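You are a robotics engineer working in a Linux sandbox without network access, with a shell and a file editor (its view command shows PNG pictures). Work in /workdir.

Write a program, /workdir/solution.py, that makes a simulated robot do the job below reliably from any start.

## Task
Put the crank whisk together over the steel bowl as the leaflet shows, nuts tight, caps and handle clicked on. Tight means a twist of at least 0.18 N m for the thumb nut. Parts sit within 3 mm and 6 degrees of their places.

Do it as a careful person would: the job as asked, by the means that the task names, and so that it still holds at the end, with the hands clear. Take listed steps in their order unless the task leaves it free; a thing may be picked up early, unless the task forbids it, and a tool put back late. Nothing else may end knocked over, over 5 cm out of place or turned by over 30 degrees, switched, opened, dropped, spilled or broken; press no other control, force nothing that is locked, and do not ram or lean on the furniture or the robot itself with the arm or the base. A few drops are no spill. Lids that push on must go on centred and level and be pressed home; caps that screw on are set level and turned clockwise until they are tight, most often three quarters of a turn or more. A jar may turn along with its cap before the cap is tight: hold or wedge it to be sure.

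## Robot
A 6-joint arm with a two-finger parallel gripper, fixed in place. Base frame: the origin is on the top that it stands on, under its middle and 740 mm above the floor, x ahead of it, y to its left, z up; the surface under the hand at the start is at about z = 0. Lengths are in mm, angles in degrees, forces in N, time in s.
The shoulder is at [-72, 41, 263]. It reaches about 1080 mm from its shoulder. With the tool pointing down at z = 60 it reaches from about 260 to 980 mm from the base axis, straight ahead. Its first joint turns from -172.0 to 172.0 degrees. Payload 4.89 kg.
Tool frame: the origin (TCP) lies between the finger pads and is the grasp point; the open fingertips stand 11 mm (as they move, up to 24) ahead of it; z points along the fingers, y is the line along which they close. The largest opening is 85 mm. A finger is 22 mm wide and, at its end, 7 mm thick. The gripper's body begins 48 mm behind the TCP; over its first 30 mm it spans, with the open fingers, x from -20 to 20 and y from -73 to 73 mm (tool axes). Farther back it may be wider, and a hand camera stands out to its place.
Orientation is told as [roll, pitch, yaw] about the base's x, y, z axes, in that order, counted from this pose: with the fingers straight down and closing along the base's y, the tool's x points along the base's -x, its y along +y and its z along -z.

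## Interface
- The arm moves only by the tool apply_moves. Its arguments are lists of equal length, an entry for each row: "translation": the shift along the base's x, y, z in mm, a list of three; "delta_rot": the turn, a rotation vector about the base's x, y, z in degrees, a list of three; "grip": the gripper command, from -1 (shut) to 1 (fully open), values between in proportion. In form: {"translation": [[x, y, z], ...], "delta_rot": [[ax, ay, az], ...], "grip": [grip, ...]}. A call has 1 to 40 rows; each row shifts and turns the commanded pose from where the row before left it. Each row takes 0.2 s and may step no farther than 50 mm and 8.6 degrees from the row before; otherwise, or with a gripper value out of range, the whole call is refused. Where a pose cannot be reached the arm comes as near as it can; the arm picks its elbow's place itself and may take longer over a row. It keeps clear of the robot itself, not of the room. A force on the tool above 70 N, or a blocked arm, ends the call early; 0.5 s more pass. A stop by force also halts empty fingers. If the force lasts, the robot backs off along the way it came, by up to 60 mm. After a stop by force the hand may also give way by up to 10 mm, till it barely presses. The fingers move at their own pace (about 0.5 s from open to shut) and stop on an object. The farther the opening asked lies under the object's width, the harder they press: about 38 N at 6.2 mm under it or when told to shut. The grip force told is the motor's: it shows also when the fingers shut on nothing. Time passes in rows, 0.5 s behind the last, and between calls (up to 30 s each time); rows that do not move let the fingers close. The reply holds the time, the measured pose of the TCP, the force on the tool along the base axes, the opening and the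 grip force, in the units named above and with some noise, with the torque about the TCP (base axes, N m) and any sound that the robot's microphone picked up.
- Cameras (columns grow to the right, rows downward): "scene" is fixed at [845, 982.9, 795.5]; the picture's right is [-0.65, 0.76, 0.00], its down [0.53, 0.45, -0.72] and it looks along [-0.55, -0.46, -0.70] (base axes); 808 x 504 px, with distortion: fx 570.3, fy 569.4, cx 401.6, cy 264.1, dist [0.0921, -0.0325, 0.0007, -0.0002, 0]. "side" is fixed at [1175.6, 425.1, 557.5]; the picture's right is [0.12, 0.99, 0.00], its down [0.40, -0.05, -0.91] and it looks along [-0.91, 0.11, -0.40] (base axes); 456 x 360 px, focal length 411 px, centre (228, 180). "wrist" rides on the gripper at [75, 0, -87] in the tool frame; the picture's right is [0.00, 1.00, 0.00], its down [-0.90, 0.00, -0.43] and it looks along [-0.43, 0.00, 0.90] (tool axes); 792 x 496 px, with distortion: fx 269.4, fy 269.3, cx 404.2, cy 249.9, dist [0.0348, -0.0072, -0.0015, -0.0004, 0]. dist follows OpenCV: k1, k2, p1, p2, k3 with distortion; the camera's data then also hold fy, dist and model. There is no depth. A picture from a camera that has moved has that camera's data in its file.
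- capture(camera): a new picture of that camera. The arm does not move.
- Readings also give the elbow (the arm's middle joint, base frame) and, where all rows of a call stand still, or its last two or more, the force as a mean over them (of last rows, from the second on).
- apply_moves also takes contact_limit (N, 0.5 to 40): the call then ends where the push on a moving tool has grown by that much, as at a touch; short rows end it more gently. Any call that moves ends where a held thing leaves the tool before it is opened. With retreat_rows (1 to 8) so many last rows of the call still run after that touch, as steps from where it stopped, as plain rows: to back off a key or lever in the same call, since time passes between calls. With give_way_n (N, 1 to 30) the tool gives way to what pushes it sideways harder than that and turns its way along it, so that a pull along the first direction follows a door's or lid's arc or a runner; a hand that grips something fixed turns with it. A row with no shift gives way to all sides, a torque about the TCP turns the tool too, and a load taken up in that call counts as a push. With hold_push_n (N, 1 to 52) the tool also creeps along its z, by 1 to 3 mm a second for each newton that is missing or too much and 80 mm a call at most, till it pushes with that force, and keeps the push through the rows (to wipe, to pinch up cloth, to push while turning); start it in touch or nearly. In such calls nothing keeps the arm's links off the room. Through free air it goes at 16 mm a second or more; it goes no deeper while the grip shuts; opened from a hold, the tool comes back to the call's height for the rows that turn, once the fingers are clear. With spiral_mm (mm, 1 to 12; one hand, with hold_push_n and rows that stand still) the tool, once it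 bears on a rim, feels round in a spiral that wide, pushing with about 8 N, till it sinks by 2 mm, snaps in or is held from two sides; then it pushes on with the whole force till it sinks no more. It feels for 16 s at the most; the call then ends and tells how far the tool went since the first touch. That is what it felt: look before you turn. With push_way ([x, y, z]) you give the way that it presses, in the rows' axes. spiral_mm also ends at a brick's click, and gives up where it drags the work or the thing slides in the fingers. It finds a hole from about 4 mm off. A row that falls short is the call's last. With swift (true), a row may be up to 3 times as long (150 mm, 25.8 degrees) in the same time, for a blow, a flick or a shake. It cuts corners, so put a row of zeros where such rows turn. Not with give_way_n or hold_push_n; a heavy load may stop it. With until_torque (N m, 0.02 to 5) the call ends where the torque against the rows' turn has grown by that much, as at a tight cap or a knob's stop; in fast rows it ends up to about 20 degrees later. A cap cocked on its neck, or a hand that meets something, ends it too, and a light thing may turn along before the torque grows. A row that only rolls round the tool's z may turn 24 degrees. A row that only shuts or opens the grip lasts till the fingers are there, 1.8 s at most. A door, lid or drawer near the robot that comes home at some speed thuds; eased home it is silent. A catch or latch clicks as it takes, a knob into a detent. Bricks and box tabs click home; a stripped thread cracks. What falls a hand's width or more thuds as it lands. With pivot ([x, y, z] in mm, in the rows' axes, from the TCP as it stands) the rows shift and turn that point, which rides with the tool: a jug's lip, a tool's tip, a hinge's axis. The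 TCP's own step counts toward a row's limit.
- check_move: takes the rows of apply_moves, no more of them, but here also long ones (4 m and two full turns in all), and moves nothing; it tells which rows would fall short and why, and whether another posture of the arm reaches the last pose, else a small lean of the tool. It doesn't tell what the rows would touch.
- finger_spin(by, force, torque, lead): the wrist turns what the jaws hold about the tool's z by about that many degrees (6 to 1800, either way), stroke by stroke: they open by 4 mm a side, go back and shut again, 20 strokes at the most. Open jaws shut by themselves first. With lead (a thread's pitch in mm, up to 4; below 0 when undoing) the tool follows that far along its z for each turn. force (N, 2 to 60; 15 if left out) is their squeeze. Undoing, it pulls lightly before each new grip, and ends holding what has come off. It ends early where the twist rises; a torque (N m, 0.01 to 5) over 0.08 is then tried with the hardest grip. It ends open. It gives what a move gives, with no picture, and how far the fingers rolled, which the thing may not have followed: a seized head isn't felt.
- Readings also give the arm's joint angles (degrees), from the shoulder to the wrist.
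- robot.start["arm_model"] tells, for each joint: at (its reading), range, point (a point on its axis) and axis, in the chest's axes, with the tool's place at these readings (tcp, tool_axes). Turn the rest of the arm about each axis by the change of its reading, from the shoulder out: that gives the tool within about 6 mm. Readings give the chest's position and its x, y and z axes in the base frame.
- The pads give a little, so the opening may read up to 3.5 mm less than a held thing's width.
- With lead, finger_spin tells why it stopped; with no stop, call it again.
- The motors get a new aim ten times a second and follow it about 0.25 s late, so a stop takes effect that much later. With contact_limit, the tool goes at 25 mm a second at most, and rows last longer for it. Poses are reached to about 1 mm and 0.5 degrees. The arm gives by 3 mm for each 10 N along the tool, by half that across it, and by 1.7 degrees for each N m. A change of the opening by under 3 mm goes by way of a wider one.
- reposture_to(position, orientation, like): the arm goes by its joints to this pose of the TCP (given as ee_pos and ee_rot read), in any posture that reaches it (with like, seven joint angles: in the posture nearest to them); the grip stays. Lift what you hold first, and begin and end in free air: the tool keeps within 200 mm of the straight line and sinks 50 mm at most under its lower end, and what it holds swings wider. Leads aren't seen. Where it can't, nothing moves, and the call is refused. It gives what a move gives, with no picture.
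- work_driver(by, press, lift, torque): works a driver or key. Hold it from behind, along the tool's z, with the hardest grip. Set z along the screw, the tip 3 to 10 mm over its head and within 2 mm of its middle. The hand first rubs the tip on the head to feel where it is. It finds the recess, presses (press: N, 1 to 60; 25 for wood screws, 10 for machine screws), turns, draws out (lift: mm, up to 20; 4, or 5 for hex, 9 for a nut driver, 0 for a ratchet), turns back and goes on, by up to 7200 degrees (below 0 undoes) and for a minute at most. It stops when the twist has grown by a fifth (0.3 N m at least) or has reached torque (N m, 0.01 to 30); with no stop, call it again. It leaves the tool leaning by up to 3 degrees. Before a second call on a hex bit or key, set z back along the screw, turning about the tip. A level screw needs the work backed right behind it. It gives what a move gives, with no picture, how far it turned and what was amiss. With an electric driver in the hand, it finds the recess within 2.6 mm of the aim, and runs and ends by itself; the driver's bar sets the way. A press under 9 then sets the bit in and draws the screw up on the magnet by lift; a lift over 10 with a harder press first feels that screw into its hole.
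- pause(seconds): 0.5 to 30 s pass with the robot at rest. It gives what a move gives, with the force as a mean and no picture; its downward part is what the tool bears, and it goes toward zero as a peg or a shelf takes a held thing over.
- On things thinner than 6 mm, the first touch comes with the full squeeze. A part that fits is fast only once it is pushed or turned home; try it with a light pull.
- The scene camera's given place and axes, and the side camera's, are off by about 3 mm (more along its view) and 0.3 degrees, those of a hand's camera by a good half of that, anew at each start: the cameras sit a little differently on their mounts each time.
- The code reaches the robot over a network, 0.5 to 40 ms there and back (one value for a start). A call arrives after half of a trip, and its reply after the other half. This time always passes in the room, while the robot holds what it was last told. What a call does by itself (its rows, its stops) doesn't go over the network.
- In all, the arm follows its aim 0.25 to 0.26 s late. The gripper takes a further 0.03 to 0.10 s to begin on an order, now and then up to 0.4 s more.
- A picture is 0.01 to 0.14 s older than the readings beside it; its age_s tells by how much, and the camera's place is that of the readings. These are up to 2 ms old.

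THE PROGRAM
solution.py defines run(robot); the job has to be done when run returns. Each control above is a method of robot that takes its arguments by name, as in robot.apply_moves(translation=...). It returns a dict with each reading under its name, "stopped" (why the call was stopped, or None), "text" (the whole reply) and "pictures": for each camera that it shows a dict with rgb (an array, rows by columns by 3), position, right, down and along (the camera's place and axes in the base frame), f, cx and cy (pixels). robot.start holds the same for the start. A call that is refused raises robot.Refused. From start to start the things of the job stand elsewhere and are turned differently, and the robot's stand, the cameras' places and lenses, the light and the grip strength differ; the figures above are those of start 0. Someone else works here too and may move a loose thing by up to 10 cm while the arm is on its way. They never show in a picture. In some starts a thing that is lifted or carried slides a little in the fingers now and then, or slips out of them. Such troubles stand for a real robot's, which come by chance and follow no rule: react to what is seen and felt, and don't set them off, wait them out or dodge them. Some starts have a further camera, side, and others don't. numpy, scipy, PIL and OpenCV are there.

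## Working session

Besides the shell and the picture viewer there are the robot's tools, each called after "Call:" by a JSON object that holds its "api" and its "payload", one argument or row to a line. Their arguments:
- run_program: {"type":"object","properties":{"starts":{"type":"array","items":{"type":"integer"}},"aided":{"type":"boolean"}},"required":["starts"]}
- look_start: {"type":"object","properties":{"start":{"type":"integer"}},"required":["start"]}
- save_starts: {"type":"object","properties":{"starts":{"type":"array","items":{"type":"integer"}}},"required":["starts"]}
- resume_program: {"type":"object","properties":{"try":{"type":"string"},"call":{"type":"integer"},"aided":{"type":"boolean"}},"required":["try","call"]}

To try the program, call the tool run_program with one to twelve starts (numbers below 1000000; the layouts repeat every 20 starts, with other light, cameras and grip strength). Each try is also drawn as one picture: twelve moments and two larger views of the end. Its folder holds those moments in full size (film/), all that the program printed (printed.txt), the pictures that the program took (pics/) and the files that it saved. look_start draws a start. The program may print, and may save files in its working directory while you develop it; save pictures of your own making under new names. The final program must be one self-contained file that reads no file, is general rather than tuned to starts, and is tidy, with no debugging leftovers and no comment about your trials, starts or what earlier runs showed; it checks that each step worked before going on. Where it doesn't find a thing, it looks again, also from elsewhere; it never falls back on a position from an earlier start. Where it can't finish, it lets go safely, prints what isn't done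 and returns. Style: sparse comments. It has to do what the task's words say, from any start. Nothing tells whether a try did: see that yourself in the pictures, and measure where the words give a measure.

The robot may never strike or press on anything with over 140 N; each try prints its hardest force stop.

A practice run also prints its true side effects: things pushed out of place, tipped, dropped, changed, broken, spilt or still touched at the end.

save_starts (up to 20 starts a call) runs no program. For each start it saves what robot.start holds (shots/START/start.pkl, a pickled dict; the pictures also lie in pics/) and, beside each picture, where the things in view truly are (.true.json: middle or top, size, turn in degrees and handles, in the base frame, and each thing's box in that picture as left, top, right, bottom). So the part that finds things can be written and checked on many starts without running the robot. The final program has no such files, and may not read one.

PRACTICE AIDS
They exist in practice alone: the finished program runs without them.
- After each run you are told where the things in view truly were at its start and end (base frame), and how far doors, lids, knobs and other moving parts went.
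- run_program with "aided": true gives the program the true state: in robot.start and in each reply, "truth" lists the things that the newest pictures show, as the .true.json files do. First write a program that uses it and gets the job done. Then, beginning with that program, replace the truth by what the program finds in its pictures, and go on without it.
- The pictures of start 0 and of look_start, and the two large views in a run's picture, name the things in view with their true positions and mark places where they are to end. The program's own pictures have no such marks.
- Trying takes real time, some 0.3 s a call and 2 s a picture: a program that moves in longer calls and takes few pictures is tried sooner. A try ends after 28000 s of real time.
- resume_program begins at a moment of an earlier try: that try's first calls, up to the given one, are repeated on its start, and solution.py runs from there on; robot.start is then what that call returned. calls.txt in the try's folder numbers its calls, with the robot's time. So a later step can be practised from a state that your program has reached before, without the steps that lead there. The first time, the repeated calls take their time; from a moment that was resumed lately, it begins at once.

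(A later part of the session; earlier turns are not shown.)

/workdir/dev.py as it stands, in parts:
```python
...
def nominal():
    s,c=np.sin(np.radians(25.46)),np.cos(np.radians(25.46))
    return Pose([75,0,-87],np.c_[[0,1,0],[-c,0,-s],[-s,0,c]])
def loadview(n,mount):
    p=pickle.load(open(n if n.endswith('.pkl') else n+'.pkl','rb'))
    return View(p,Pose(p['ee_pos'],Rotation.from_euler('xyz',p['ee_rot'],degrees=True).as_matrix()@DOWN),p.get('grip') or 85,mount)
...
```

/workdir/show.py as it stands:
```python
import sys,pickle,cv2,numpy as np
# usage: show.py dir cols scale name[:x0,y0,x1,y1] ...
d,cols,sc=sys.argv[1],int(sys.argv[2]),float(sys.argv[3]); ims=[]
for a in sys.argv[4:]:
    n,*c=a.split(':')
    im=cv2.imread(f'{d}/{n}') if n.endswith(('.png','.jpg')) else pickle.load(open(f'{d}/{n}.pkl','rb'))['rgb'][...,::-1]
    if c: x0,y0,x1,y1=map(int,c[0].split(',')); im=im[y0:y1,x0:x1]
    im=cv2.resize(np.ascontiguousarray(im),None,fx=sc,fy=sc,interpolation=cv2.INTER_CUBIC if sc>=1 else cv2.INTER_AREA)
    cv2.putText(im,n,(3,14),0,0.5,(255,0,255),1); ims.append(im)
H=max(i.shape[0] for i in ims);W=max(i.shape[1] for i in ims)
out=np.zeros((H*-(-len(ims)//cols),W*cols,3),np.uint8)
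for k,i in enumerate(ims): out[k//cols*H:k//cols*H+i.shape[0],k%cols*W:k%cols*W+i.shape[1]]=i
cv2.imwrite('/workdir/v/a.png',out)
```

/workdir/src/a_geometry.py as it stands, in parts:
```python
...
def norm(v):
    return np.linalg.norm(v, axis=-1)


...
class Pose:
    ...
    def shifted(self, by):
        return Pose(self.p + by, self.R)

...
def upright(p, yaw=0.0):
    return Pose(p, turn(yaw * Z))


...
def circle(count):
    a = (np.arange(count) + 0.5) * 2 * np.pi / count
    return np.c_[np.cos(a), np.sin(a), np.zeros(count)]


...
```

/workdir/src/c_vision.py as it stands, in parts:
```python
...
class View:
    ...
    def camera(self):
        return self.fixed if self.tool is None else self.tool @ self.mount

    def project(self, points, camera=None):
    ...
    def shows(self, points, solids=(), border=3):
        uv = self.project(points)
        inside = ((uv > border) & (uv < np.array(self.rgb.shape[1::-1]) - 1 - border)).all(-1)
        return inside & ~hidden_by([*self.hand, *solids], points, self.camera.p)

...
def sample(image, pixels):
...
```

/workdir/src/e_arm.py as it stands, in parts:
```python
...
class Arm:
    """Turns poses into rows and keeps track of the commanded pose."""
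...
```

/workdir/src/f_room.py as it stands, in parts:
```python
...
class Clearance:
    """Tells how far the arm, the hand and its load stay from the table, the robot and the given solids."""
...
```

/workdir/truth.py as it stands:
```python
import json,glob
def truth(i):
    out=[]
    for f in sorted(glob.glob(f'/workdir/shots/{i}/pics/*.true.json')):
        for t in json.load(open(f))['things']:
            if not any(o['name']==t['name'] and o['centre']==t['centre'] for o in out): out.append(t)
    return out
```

Call:
{"api": "run_program", "payload": {
  "starts": [0,1,2,3,4,5,6,7,8,9],
  "aided": true
}}

```text
start 0: the program ran to its end; ended at 15 s after 13 calls; force stops 0; side effects: none; picture: runs/018_start0/film.png
truly, at the start (base frame, mm): whisk stand middle [121.0, 401.0, 79.0], turned 154.0 degrees; bowl ring middle [-64.0, 214.0, 6.0], turned 73.0 degrees; footed steel bowl middle [-244.0, 371.0, 52.0], turned 45.0 degrees; gear bridge middle [-39.0, 614.0, 37.0], turned -137.0 degrees; spacer middle [373.0, 611.0, 20.0], turned -81.0 degrees; wire whisk middle [290.0, 931.0, 64.0], turned 105.0 degrees; small gear middle [468.0, 806.0, 9.0], turned -117.0 degrees; spacer middle [229.0, 706.0, 20.0], turned -165.0 degrees; wire whisk middle [279.0, 566.0, 22.0], turned -30.0 degrees; small gear middle [225.0, 968.0, 9.0], turned 141.0 degrees; crank gear middle [123.0, 908.0, 32.0], turned 35.0 degrees; sugar funnel middle [233.0, 877.0, 116.0], turned 45.0 degrees; thumb nut middle [427.0, 398.0, 8.0], turned 140.0 degrees; spindle cap middle [267.0, 761.0, 7.0], turned -104.0 degrees; thumb nut middle [198.0, 609.0, 8.0], turned 144.0 degrees; spindle cap middle [272.0, 629.0, 7.0], turned 9.0 degrees
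truly, at the end (base frame, mm): whisk stand middle [121.0, 401.0, 79.0], turned 154.0 degrees; bowl ring middle [-64.0, 214.0, 6.0], turned 73.0 degrees; footed steel bowl middle [-244.0, 371.0, 52.0], turned 45.0 degrees; gear bridge middle [-39.0, 614.0, 37.0], turned -137.0 degrees; spacer middle [373.0, 611.0, 20.0], turned -81.0 degrees; wire whisk middle [290.0, 931.0, 64.0], turned 105.0 degrees; small gear middle [468.0, 806.0, 9.0], turned -117.0 degrees; spacer middle [229.0, 706.0, 20.0], turned -165.0 degrees; wire whisk middle [279.0, 566.0, 22.0], turned -30.0 degrees; small gear middle [225.0, 968.0, 9.0], turned 141.0 degrees; crank gear middle [123.0, 908.0, 32.0], turned 35.0 degrees; sugar funnel middle [233.0, 877.0, 116.0], turned 45.0 degrees; thumb nut middle [427.0, 398.0, 8.0], turned 140.0 degrees; spindle cap middle [267.0, 761.0, 7.0], turned -104.0 degrees; thumb nut middle [198.0, 609.0, 8.0], turned 144.0 degrees; spindle cap middle [272.0, 629.0, 7.0], turned 9.0 degrees
0 5 True
1 10 True
2 10 True
3 9 True

start 1: the program ran to its end; ended at 16 s after 13 calls; force stops 0; side effects: none; picture: runs/018_start1/film.png
truly, at the start (base frame, mm): whisk stand middle [381.0, 290.0, 79.0], turned 4.0 degrees; bowl ring middle [129.0, 258.0, 6.0], turned -16.0 degrees; footed steel bowl middle [-3.0, 488.0, 52.0], turned -82.0 degrees; gear bridge middle [406.0, 442.0, 37.0], turned 0.0 degrees; spacer middle [650.0, 277.0, 20.0], turned 160.0 degrees; wire whisk middle [801.0, 324.0, 22.0], turned -142.0 degrees; small gear middle [839.0, 535.0, 9.0], turned -117.0 degrees; spacer middle [657.0, 331.0, 20.0], turned -90.0 degrees; wire whisk middle [798.0, 219.0, 22.0], turned -115.0 degrees; small gear middle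 [588.0, 288.0, 9.0], turned 159.0 degrees; crank gear middle [767.0, 193.0, 32.0], turned 47.0 degrees; sugar funnel middle [785.0, 455.0, 116.0], turned 0.0 degrees; thumb nut middle [715.0, 542.0, 8.0], turned 179.0 degrees; spindle cap middle [592.0, 197.0, 7.0], turned -68.0 degrees; thumb nut middle [610.0, 376.0, 8.0], turned -114.0 degrees; spindle cap middle [874.0, 329.0, 7.0], turned 29.0 degrees
truly, at the end (base frame, mm): whisk stand middle [381.0, 290.0, 79.0], turned 4.0 degrees; bowl ring middle [129.0, 258.0, 6.0], turned -16.0 degrees; footed steel bowl middle [-3.0, 488.0, 52.0], turned -82.0 degrees; gear bridge middle [406.0, 442.0, 37.0], turned 0.0 degrees; spacer middle [650.0, 277.0, 20.0], turned 160.0 degrees; wire whisk middle [801.0, 324.0, 22.0], turned -142.0 degrees; small gear middle [839.0, 535.0, 9.0], turned -117.0 degrees; spacer middle [657.0, 331.0, 20.0], turned -90.0 degrees; wire whisk middle [798.0, 219.0, 22.0], turned -115.0 degrees; small gear middle [588.0, 288.0, 9.0], turned 159.0 degrees; crank gear middle [767.0, 193.0, 32.0], turned 47.0 degrees; sugar funnel middle [785.0, 455.0, 116.0], turned 0.0 degrees; thumb nut middle [715.0, 542.0, 8.0], turned 179.0 degrees; spindle cap middle [592.0, 197.0, 7.0], turned -68.0 degrees; thumb nut middle [610.0, 376.0, 8.0], turned -114.0 degrees; spindle cap middle [874.0, 329.0, 7.0], turned 29.0 degrees
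0 17 True
1 10 True
2 10 True
3 9 True

start 2: the program ran to its end; ended at 17 s after 13 calls; force stops 0; side effects: none; picture: runs/018_start2/film.png
truly, at the start (base frame, mm): whisk stand middle [383.0, -97.0, 79.0], turned 58.0 degrees; bowl ring middle [213.0, 101.0, 6.0], turned -71.0 degrees; footed steel bowl middle [381.0, 300.0, 52.0], turned 44.0 degrees; gear bridge middle [592.0, 49.0, 37.0], turned -43.0 degrees; spacer middle [648.0, -159.0, 20.0], turned -173.0 degrees; wire whisk middle [597.0, -169.0, 22.0], turned 148.0 degrees; small gear middle [944.0, -116.0, 9.0], turned 112.0 degrees; spacer middle [667.0, -432.0, 20.0], turned -135.0 degrees; wire whisk middle [850.0, -284.0, 26.0], turned 9.0 degrees; small gear middle [750.0, -463.0, 9.0], turned 92.0 degrees; crank gear middle [656.0, -264.0, 32.0], turned -14.0 degrees; sugar funnel middle [865.0, -236.0, 116.0], turned -40.0 degrees; thumb nut middle [675.0, -516.0, 8.0], turned -35.0 degrees; spindle cap middle [701.0, -399.0, 7.0], turned 125.0 degrees; thumb nut middle [921.0, -403.0, 8.0], turned -130.0 degrees; spindle cap middle [415.0, -418.0, 7.0], turned -74.0 degrees
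truly, at the end (base frame, mm): whisk stand middle [383.0, -97.0, 79.0], turned 58.0 degrees; bowl ring middle [213.0, 101.0, 6.0], turned -71.0 degrees; footed steel bowl middle [381.0, 300.0, 52.0], turned 44.0 degrees; gear bridge middle [592.0, 49.0, 37.0], turned -43.0 degrees; spacer middle [648.0, -159.0, 20.0], turned -173.0 degrees; wire whisk middle [597.0, -169.0, 22.0], turned 148.0 degrees; small gear middle [944.0, -116.0, 9.0], turned 112.0 degrees; spacer middle [667.0, -432.0, 20.0], turned -135.0 degrees; wire whisk middle [850.0, -284.0, 26.0], turned 9.0 degrees; small gear middle [750.0, -463.0, 9.0], turned 92.0 degrees; crank gear middle [656.0, -264.0, 32.0], turned -14.0 degrees; sugar funnel middle [865.0, -236.0, 116.0], turned -40.0 degrees; thumb nut middle [675.0, -516.0, 8.0], turned -35.0 degrees; spindle cap middle [701.0, -399.0, 7.0], turned 125.0 degrees; thumb nut middle [921.0, -403.0, 8.0], turned -130.0 degrees; spindle cap middle [415.0, -418.0, 7.0], turned -74.0 degrees
0 18 True
1 10 True
2 10 True
3 9 True

start 3: the program ran to its end; ended at 17 s after 13 calls; force stops 0; side effects: none; picture: runs/018_start3/film.png
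truly, at the start (base frame, mm): whisk stand middle [470.0, -81.0, 79.0], turned -45.0 degrees; bowl ring middle [286.0, 112.0, 6.0], turned -33.0 degrees; footed steel bowl middle [344.0, 379.0, 52.0], turned -55.0 degrees; gear bridge middle [571.0, 82.0, 37.0], turned -46.0 degrees; spacer middle [649.0, -178.0, 20.0], turned -143.0 degrees; wire whisk middle [875.0, -319.0, 22.0], turned -57.0 degrees; small gear middle [710.0, -234.0, 9.0], turned -52.0 degrees; spacer middle [628.0, -324.0, 20.0], turned -20.0 degrees; wire whisk middle [786.0, -429.0, 22.0], turned 149.0 degrees; small gear middle [620.0, -230.0, 9.0], turned -170.0 degrees; crank gear middle [407.0, -435.0, 32.0], turned 178.0 degrees; sugar funnel middle [831.0, -244.0, 116.0], turned -51.0 degrees; thumb nut middle [337.0, -224.0, 8.0], turned 2.0 degrees; spindle cap middle [570.0, -38.0, 7.0], turned 130.0 degrees; thumb nut middle [664.0, -410.0, 8.0], turned -14.0 degrees; spindle cap middle [492.0, -258.0, 7.0], turned 13.0 degrees
truly, at the end (base frame, mm): whisk stand middle [470.0, -81.0, 79.0], turned -45.0 degrees; bowl ring middle [286.0, 112.0, 6.0], turned -33.0 degrees; footed steel bowl middle [344.0, 379.0, 52.0], turned -55.0 degrees; gear bridge middle [571.0, 82.0, 37.0], turned -46.0 degrees; spacer middle [649.0, -178.0, 20.0], turned -143.0 degrees; wire whisk middle [875.0, -319.0, 22.0], turned -57.0 degrees; small gear middle [710.0, -234.0, 9.0], turned -52.0 degrees; spacer middle [628.0, -324.0, 20.0], turned -20.0 degrees; wire whisk middle [786.0, -429.0, 22.0], turned 149.0 degrees; small gear middle [620.0, -230.0, 9.0], turned -170.0 degrees; crank gear middle [407.0, -435.0, 32.0], turned 178.0 degrees; sugar funnel middle [831.0, -244.0, 116.0],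 turned -51.0 degrees; thumb nut middle [337.0, -224.0, 8.0], turned 2.0 degrees; spindle cap middle [570.0, -38.0, 7.0], turned 130.0 degrees; thumb nut middle [664.0, -410.0, 8.0], turned -14.0 degrees; spindle cap middle [492.0, -258.0, 7.0], turned 13.0 degrees
0 13 True
1 10 True
2 10 True
3 9 True

start 4: the program ran to its end; ended at 17 s after 13 calls; force stops 0; side effects: none; picture: runs/018_start4/film.png
truly, at the start (base frame, mm): whisk stand middle [470.0, -59.0, 79.0], turned -49.0 degrees; bowl ring middle [279.0, 97.0, 6.0], turned -43.0 degrees; footed steel bowl middle [336.0, 368.0, 52.0], turned -116.0 degrees; gear bridge middle [576.0, 72.0, 37.0], turned -51.0 degrees; spacer middle [861.0, -372.0, 20.0], turned -75.0 degrees; wire whisk middle [903.0, -66.0, 22.0], turned -51.0 degrees; small gear middle [543.0, -512.0, 9.0], turned 74.0 degrees; spacer middle [961.0, -314.0, 20.0], turned 38.0 degrees; wire whisk middle [438.0, -349.0, 22.0], turned 31.0 degrees; small gear middle [775.0, -44.0, 9.0], turned -45.0 degrees; crank gear middle [643.0, -367.0, 32.0], turned 39.0 degrees; sugar funnel middle [868.0, -244.0, 116.0], turned -45.0 degrees; thumb nut middle [622.0, -236.0, 8.0], turned 106.0 degrees; spindle cap middle [424.0, -339.0, 7.0], turned 136.0 degrees; thumb nut middle [415.0, -260.0, 8.0], turned 164.0 degrees; spindle cap middle [393.0, -202.0, 7.0], turned 115.0 degrees
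truly, at the end (base frame, mm): whisk stand middle [470.0, -59.0, 79.0], turned -49.0 degrees; bowl ring middle [279.0, 97.0, 6.0], turned -43.0 degrees; footed steel bowl middle [336.0, 368.0, 52.0], turned -116.0 degrees; gear bridge middle [576.0, 72.0, 37.0], turned -51.0 degrees; spacer middle [861.0, -372.0, 20.0], turned -75.0 degrees; wire whisk middle [903.0, -66.0, 22.0], turned -51.0 degrees; small gear middle [543.0, -512.0, 9.0], turned 74.0 degrees; spacer middle [961.0, -314.0, 20.0], turned 38.0 degrees; wire whisk middle [438.0, -349.0, 22.0], turned 31.0 degrees; small gear middle [775.0, -44.0, 9.0], turned -45.0 degrees; crank gear middle [643.0, -367.0, 32.0], turned 39.0 degrees; sugar funnel middle [868.0, -244.0, 116.0], turned -45.0 degrees; thumb nut middle [622.0, -236.0, 8.0], turned 106.0 degrees; spindle cap middle [424.0, -339.0, 7.0], turned 136.0 degrees; thumb nut middle [415.0, -260.0, 8.0], turned 164.0 degrees; spindle cap middle [393.0, -202.0, 7.0], turned 115.0 degrees
0 18 True
1 10 True
2 10 True
3 9 True

start 5: the program ran to its end; ended at 17 s after 13 calls; force stops 0; side effects: none; picture: runs/018_start5/film.png
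truly, at the start (base frame, mm): whisk stand middle [415.0, -191.0, 79.0], turned 75.0 degrees; bowl ring middle [208.0, -35.0, 6.0], turned -51.0 degrees; footed steel bowl middle [361.0, 319.0, 52.0], turned 106.0 degrees; gear bridge middle [597.0, -19.0, 37.0], turned -44.0 degrees; spacer middle [925.0, -413.0, 20.0], turned 157.0 degrees; wire whisk middle [562.0, -386.0, 22.0], turned -54.0 degrees; small gear middle [708.0, -456.0, 9.0], turned 169.0 degrees; spacer middle [584.0, -337.0, 20.0], turned -71.0 degrees; wire whisk middle [778.0, -452.0, 22.0], turned 176.0 degrees; small gear middle [658.0, -505.0, 9.0], turned 66.0 degrees; crank gear middle [678.0, -318.0, 32.0], turned -46.0 degrees; sugar funnel middle [858.0, -309.0, 116.0], turned -59.0 degrees; thumb nut middle [607.0, -247.0, 8.0], turned -167.0 degrees; spindle cap middle [561.0, -411.0, 7.0], turned -50.0 degrees; thumb nut middle [884.0, -460.0, 8.0], turned -112.0 degrees; spindle cap middle [816.0, -538.0, 7.0], turned -154.0 degrees
truly, at the end (base frame, mm): whisk stand middle [415.0, -191.0, 79.0], turned 75.0 degrees; bowl ring middle [208.0, -35.0, 6.0], turned -51.0 degrees; footed steel bowl middle [361.0, 319.0, 52.0], turned 106.0 degrees; gear bridge middle [597.0, -19.0, 37.0], turned -44.0 degrees; spacer middle [925.0, -413.0, 20.0], turned 157.0 degrees; wire whisk middle [562.0, -386.0, 22.0], turned -54.0 degrees; small gear middle [708.0, -456.0, 9.0], turned 169.0 degrees; spacer middle [584.0, -337.0, 20.0], turned -71.0 degrees; wire whisk middle [778.0, -452.0, 22.0], turned 176.0 degrees; small gear middle [658.0, -505.0, 9.0], turned 66.0 degrees; crank gear middle [678.0, -318.0, 32.0], turned -46.0 degrees; sugar funnel middle [858.0, -309.0, 116.0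], turned -59.0 degrees; thumb nut middle [607.0, -247.0, 8.0], turned -167.0 degrees; spindle cap middle [561.0, -411.0, 7.0], turned -50.0 degrees; thumb nut middle [884.0, -460.0, 8.0], turned -112.0 degrees; spindle cap middle [816.0, -538.0, 7.0], turned -154.0 degrees
0 19 True
1 10 True
2 10 True
3 9 True

start 6: the program ran to its end; ended at 18 s after 13 calls; force stops 0; side effects: none; picture: runs/018_start6/film.png
truly, at the start (base frame, mm): whisk stand middle [462.0, -146.0, 79.0], turned -39.0 degrees; bowl ring middle [205.0, -40.0, 6.0], turned -55.0 degrees; footed steel bowl middle [358.0, 185.0, 52.0], turned -47.0 degrees; gear bridge middle [570.0, 0.0, 37.0], turned -42.0 degrees; spacer middle [441.0, -447.0, 20.0], turned -13.0 degrees; wire whisk middle [623.0, -479.0, 22.0], turned -45.0 degrees; small gear middle [687.0, -333.0, 9.0], turned -29.0 degrees; spacer middle [869.0, -487.0, 20.0], turned -32.0 degrees; wire whisk middle [780.0, -172.0, 64.0], turned -43.0 degrees; small gear middle [759.0, -359.0, 9.0], turned -2.0 degrees; crank gear middle [646.0, -278.0, 32.0], turned -122.0 degrees; sugar funnel middle [874.0, -286.0, 116.0], turned -30.0 degrees; thumb nut middle [767.0, -609.0, 8.0], turned -154.0 degrees; spindle cap middle [511.0, -365.0, 7.0], turned -96.0 degrees; thumb nut middle [476.0, -406.0, 8.0], turned 123.0 degrees; spindle cap middle [768.0, -440.0, 7.0], turned -113.0 degrees
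truly, at the end (base frame, mm): whisk stand middle [462.0, -146.0, 79.0], turned -39.0 degrees; bowl ring middle [205.0, -40.0, 6.0], turned -55.0 degrees; footed steel bowl middle [358.0, 185.0, 52.0], turned -47.0 degrees; gear bridge middle [570.0, 0.0, 37.0], turned -42.0 degrees; spacer middle [441.0, -447.0, 20.0], turned -13.0 degrees; wire whisk middle [623.0, -479.0, 22.0], turned -45.0 degrees; small gear middle [687.0, -333.0, 9.0], turned -29.0 degrees; spacer middle [869.0, -487.0, 20.0], turned -32.0 degrees; wire whisk middle [780.0, -172.0, 64.0], turned -43.0 degrees; small gear middle [759.0, -359.0, 9.0], turned -2.0 degrees; crank gear middle [646.0, -278.0, 32.0], turned -122.0 degrees; sugar funnel middle [874.0, -286.0, 116.0], turned -30.0 degrees; thumb nut middle [767.0, -609.0, 8.0], turned -154.0 degrees; spindle cap middle [511.0, -365.0, 7.0], turned -96.0 degrees; thumb nut middle [476.0, -406.0, 8.0], turned 123.0 degrees; spindle cap middle [768.0, -440.0, 7.0], turned -113.0 degrees
0 22 True
1 10 True
2 10 True
3 9 True

start 7: the program ran to its end; ended at 18 s after 13 calls; force stops 0; side effects: none; picture: runs/018_start7/film.png
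truly, at the start (base frame, mm): whisk stand middle [475.0, -142.0, 79.0], turned -45.0 degrees; bowl ring middle [221.0, -21.0, 6.0], turned -70.0 degrees; footed steel bowl middle [334.0, 196.0, 52.0], turned -44.0 degrees; gear bridge middle [579.0, -11.0, 37.0], turned -51.0 degrees; spacer middle [830.0, -159.0, 20.0], turned 58.0 degrees; wire whisk middle [982.0, -312.0, 22.0], turned 41.0 degrees; small gear middle [556.0, -602.0, 9.0], turned -154.0 degrees; spacer middle [782.0, -504.0, 20.0], turned 29.0 degrees; wire whisk middle [906.0, -243.0, 25.0], turned 160.0 degrees; small gear middle [554.0, -397.0, 9.0], turned 113.0 degrees; crank gear middle [705.0, -274.0, 32.0], turned -45.0 degrees; sugar funnel middle [859.0, -302.0, 116.0], turned -46.0 degrees; thumb nut middle [698.0, -435.0, 8.0], turned -171.0 degrees; spindle cap middle [672.0, -626.0, 7.0], turned 71.0 degrees; thumb nut middle [472.0, -306.0, 8.0], turned 31.0 degrees; spindle cap middle [799.0, -364.0, 7.0], turned 179.0 degrees
truly, at the end (base frame, mm): whisk stand middle [475.0, -142.0, 79.0], turned -45.0 degrees; bowl ring middle [221.0, -21.0, 6.0], turned -70.0 degrees; footed steel bowl middle [334.0, 196.0, 52.0], turned -44.0 degrees; gear bridge middle [579.0, -11.0, 37.0], turned -51.0 degrees; spacer middle [830.0, -159.0, 20.0], turned 58.0 degrees; wire whisk middle [982.0, -312.0, 22.0], turned 41.0 degrees; small gear middle [556.0, -602.0, 9.0], turned -154.0 degrees; spacer middle [782.0, -504.0, 20.0], turned 29.0 degrees; wire whisk middle [906.0, -243.0, 25.0], turned 160.0 degrees; small gear middle [554.0, -397.0, 9.0], turned 113.0 degrees; crank gear middle [705.0, -274.0, 32.0], turned -45.0 degrees; sugar funnel middle [859.0, -302.0, 116.0], turned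 -46.0 degrees; thumb nut middle [698.0, -435.0, 8.0], turned -171.0 degrees; spindle cap middle [672.0, -626.0, 7.0], turned 71.0 degrees; thumb nut middle [472.0, -306.0, 8.0], turned 31.0 degrees; spindle cap middle [799.0, -364.0, 7.0], turned 179.0 degrees
0 16 True
1 10 True
2 10 True
3 9 True

start 8: the program ran to its end; ended at 16 s after 13 calls; force stops 0; side effects: none; picture: runs/018_start8/film.png
truly, at the start (base frame, mm): whisk stand middle [424.0, 277.0, 79.0], turned -2.0 degrees; bowl ring middle [140.0, 297.0, 6.0], turned 30.0 degrees; footed steel bowl middle [57.0, 545.0, 52.0], turned -158.0 degrees; gear bridge middle [441.0, 468.0, 37.0], turned 0.0 degrees; spacer middle [902.0, 273.0, 20.0], turned 1.0 degrees; wire whisk middle [655.0, 454.0, 78.0], turned 0.0 degrees; small gear middle [910.0, 94.0, 9.0], turned 91.0 degrees; spacer middle [813.0, 268.0, 20.0], turned -97.0 degrees; wire whisk middle [844.0, 205.0, 22.0], turned 149.0 degrees; small gear middle [696.0, 195.0, 9.0], turned -178.0 degrees; crank gear middle [737.0, 359.0, 32.0], turned 7.0 degrees; sugar funnel middle [820.0, 453.0, 116.0], turned 0.0 degrees; thumb nut middle [423.0, 105.0, 8.0], turned -9.0 degrees; spindle cap middle [594.0, 143.0, 7.0], turned 117.0 degrees; thumb nut middle [715.0, 584.0, 8.0], turned -3.0 degrees; spindle cap middle [625.0, 312.0, 7.0], turned 69.0 degrees
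truly, at the end (base frame, mm): whisk stand middle [424.0, 277.0, 79.0], turned -2.0 degrees; bowl ring middle [140.0, 297.0, 6.0], turned 30.0 degrees; footed steel bowl middle [57.0, 545.0, 52.0], turned -158.0 degrees; gear bridge middle [441.0, 468.0, 37.0], turned 0.0 degrees; spacer middle [902.0, 273.0, 20.0], turned 1.0 degrees; wire whisk middle [655.0, 454.0, 78.0], turned 0.0 degrees; small gear middle [910.0, 94.0, 9.0], turned 91.0 degrees; spacer middle [813.0, 268.0, 20.0], turned -97.0 degrees; wire whisk middle [844.0, 205.0, 22.0], turned 149.0 degrees; small gear middle [696.0, 195.0, 9.0], turned -178.0 degrees; crank gear middle [737.0, 359.0, 32.0], turned 7.0 degrees; sugar funnel middle [820.0, 453.0, 116.0], turned 0.0 degrees; thumb nut middle [423.0, 105.0, 8.0], turned -9.0 degrees; spindle cap middle [594.0, 143.0, 7.0], turned 117.0 degrees; thumb nut middle [715.0, 584.0, 8.0], turned -3.0 degrees; spindle cap middle [625.0, 312.0, 7.0], turned 69.0 degrees
0 11 True
1 10 True
2 10 True
3 9 True

start 9: the program ran to its end; ended at 17 s after 13 calls; force stops 0; side effects: none; picture: runs/018_start9/film.png
truly, at the start (base frame, mm): whisk stand middle [348.0, 44.0, 79.0], turned 89.0 degrees; bowl ring middle [190.0, 93.0, 6.0], turned 15.0 degrees; footed steel bowl middle [111.0, 316.0, 52.0], turned -173.0 degrees; gear bridge middle [427.0, 278.0, 37.0], turned -2.0 degrees; spacer middle [935.0, -20.0, 20.0], turned 0.0 degrees; wire whisk middle [835.0, 393.0, 23.0], turned -84.0 degrees; small gear middle [682.0, 191.0, 9.0], turned 53.0 degrees; spacer middle [598.0, 164.0, 20.0], turned 132.0 degrees; wire whisk middle [741.0, 89.0, 22.0], turned 4.0 degrees; small gear middle [785.0, 443.0, 9.0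], turned 76.0 degrees; crank gear middle [499.0, 114.0, 32.0], turned -145.0 degrees; sugar funnel middle [832.0, 302.0, 116.0], turned 2.0 degrees; thumb nut middle [900.0, 111.0, 8.0], turned 166.0 degrees; spindle cap middle [709.0, 74.0, 7.0], turned -171.0 degrees; thumb nut middle [805.0, -102.0, 8.0], turned -151.0 degrees; spindle cap middle [651.0, -19.0, 7.0], turned -98.0 degrees
truly, at the end (base frame, mm): whisk stand middle [348.0, 44.0, 79.0], turned 89.0 degrees; bowl ring middle [190.0, 93.0, 6.0], turned 15.0 degrees; footed steel bowl middle [111.0, 316.0, 52.0], turned -173.0 degrees; gear bridge middle [427.0, 278.0, 37.0], turned -2.0 degrees; spacer middle [935.0, -20.0, 20.0], turned 0.0 degrees; wire whisk middle [835.0, 393.0, 23.0], turned -84.0 degrees; small gear middle [682.0, 191.0, 9.0], turned 53.0 degrees; spacer middle [598.0, 164.0, 20.0], turned 132.0 degrees; wire whisk middle [741.0, 89.0, 22.0], turned 4.0 degrees; small gear middle [785.0, 443.0, 9.0], turned 76.0 degrees; crank gear middle [499.0, 114.0, 32.0], turned -145.0 degrees; sugar funnel middle [832.0, 302.0, 116.0], turned 2.0 degrees; thumb nut middle [900.0, 111.0, 8.0], turned 166.0 degrees; spindle cap middle [709.0, 74.0, 7.0], turned -171.0 degrees; thumb nut middle [805.0, -102.0, 8.0], turned -151.0 degrees; spindle cap middle [651.0, -19.0, 7.0], turned -98.0 degrees
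0 16 True
1 10 True
2 10 True
3 9 True
```

```bash
cd /workdir
python3 show.py runs 2 1 018_start5/a0 018_start5/a1 018_start5/a2 018_start8/a3
```

```text
(no output)
```

View /workdir/v/a.png

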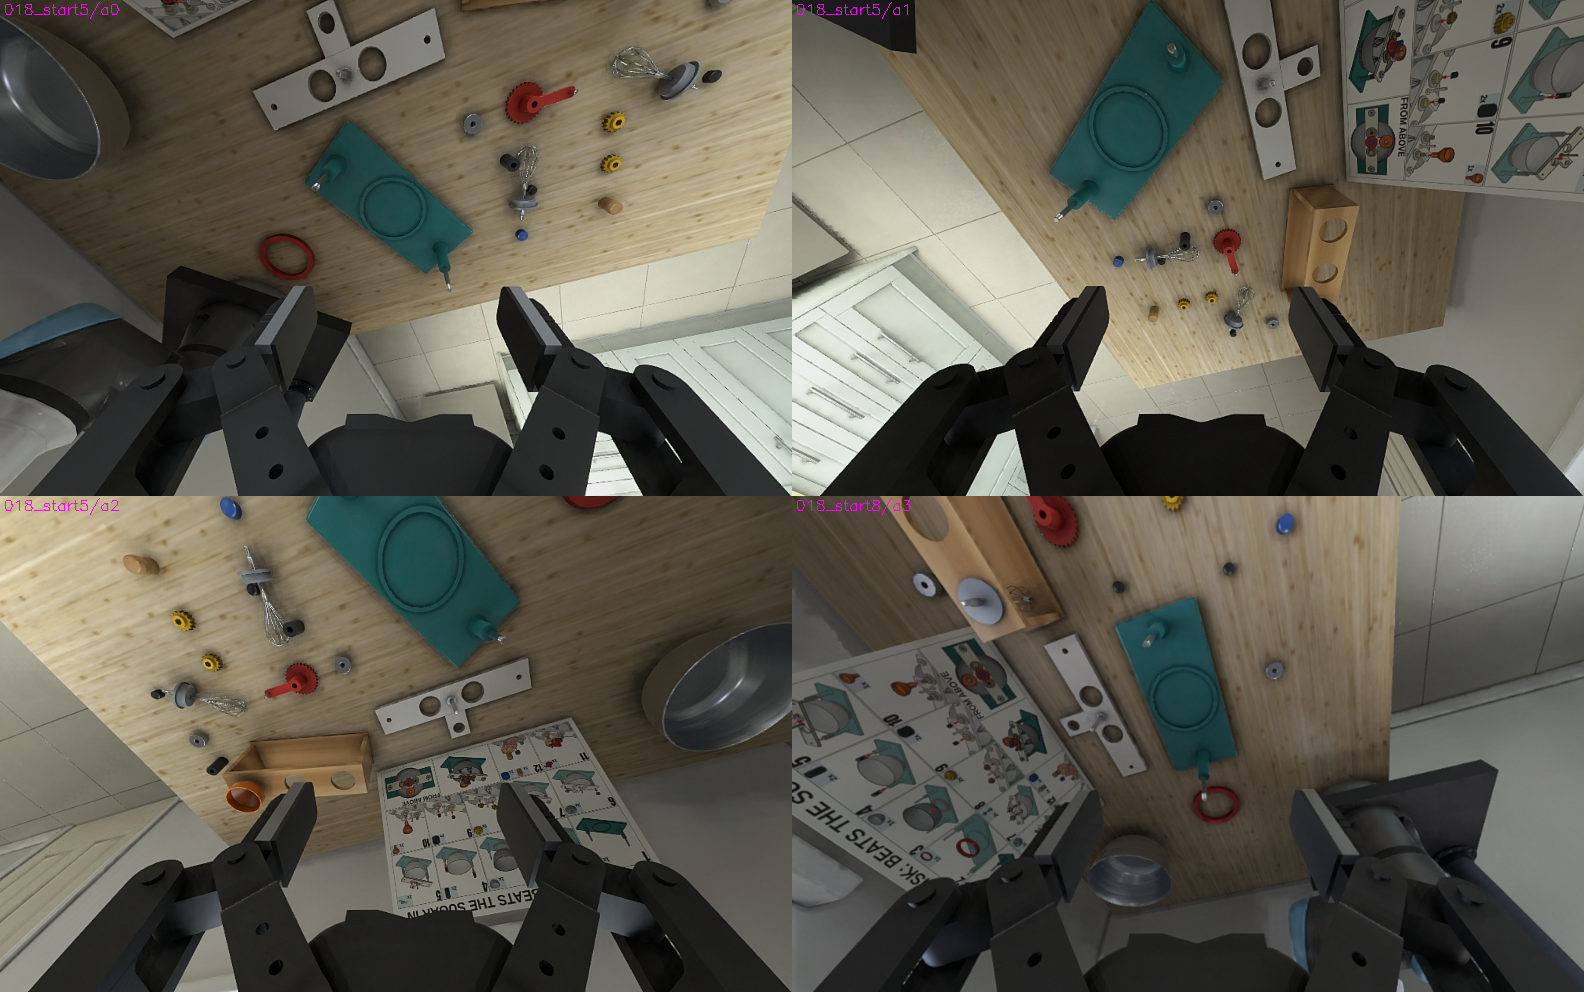

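```bash
cd /workdir; cat >> dev.py <<'E'
from truth import truth as _truth
KIND={'whisk stand':'stand','bowl ring':'ring','footed steel bowl':'bowl','gear bridge':'bridge','spacer':'spacer','wire whisk':'whisk','small gear':'gear','crank gear':'crank','sugar funnel':'funnel','thumb nut':'nut','spindle cap':'cap','axle cap':'blue cap','crank knob':'handle'}
def truth_poses(T):
    out=[]
    for t in T:
        k=KIND.get(t['name'],t['name']); c=np.array(t['centre'],float); P=upright([c[0],c[1],t['foot_top_z'][0]],t['yaw'])
        if k=='bridge': P=P.shifted(-27.5*P.R[:,1])
        if k=='crank': P=P.shifted(-14.5*P.R[:,0])
        if k=='whisk': P=upright(c)
        out.append((k,P))
    return out
E
cat > t3.py <<'E'
from dev import *
S={}
pts={'stand':[[x,y,18] for x in(-100,0,100) for y in(-40,40)],'ring':50*circle(8)+11*Z,'bridge':[[x,y,12] for x in(-100,-80,80,100) for y in(-10,10)],'spacer':[[0,0,10],[0,0,20],[7,0,40]],'gear':list(7*circle(4)+10*Z),
'crank':list(20*circle(6)+10*Z),'funnel':list(15*circle(4)+52*Z),'nut':list(9*circle(4)+14*Z),'cap':list(3*circle(3)+7*Z),'bowl':list(40*circle(5)+90*Z)}
W=[]
for i in range(10):
    V=[loadview(f'runs/018_start{i}/a{k}',nominal()) for k in range(4)]; T=truth_poses(_truth(i)); c=T[0][1].p
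    G=np.array([[x,y,0] for x in range(-300,300,17) for y in range(-300,300,17)])+c
    L=[np.log(v.rgb.astype(np.float32)+6) for v in V]
    for v,l in zip(V,L):
        ok=v.shows(G); s=sample(l,v.project(G[ok])); s=s[(s[:,0]-s[:,2])>0.15]; f=lambda s:np.c_[s[:,0]-s[:,1],s[:,2]-s[:,1],s[:,1]]
        w=np.median(f(s),0); W.append(w); S.setdefault('wood',[]).append(f(s)[::4]-w)
        for k,P in T:
            if k in pts:
                p=P.out(np.array(pts[k],float)); p=p[v.shows(p,border=30)]
                if len(p) and norm(p[0]-v.camera.p)<750: S.setdefault(k,[]).append(f(sample(l,v.project(p)))-w)
            if k=='funnel':
                p=P.out([[-40,0,28],[-120,0,28],[-45,20,28]]); p=p[v.shows(p)]
                if len(p): S.setdefault('rack',[]).append(f(sample(l,v.project(p)))-w)
        if i==5 and v is V[0]:
            for k,uv in(('handle',[[610,205],[606,203],[614,207]]),('blue',[[521,235]])): S.setdefault(k,[]).append(f(sample(l,np.array(uv)))-w)
        if i==5 and v is V[2]:
            for k,uv in(('handle',[[140,68],[135,66],[146,69]]),('blue',[[231,12]]),('bush',[[256,78],[185,199]])): S.setdefault(k,[]).append(f(sample(l,np.array(uv)))-w)
    print(i,np.array(W[-4:]).T.round(2).tolist())
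for k,s in S.items():
    s=np.vstack(s); print(f'{k:8s}',len(s),*[np.percentile(s[:,j],[3,15,50,85,97]) for j in range(3)])
E
python3 t3.py
```

```text
Traceback (most recent call last):
  File "/workdir/t3.py", line 7, in <module>
    V=[loadview(f'runs/018_start{i}/a{k}',nominal()) for k in range(4)]; T=truth_poses(_truth(i)); c=T[0][1].p
                                                                                       ^^^^^^
NameError: name '_truth' is not defined
```

```bash
cd /workdir; ls; ls src; wc -l src/*
```

```text
__pycache__
cal.py
dev.py
exp_rest.py
geo.py
leaf.py
lib0.py
lib1.py
pics
pq.sh
pr.sh
runs
shots
show.py
solution.py
src
start0
steps1.py
survey0.py
t1.py
t2.py
t3.py
truth.py
v
a_geometry.py
b_parts.py
c_vision.py
e_arm.py
f_room.py
  224 src/a_geometry.py
   81 src/b_parts.py
  160 src/c_vision.py
  133 src/e_arm.py
   72 src/f_room.py
  670 total
```

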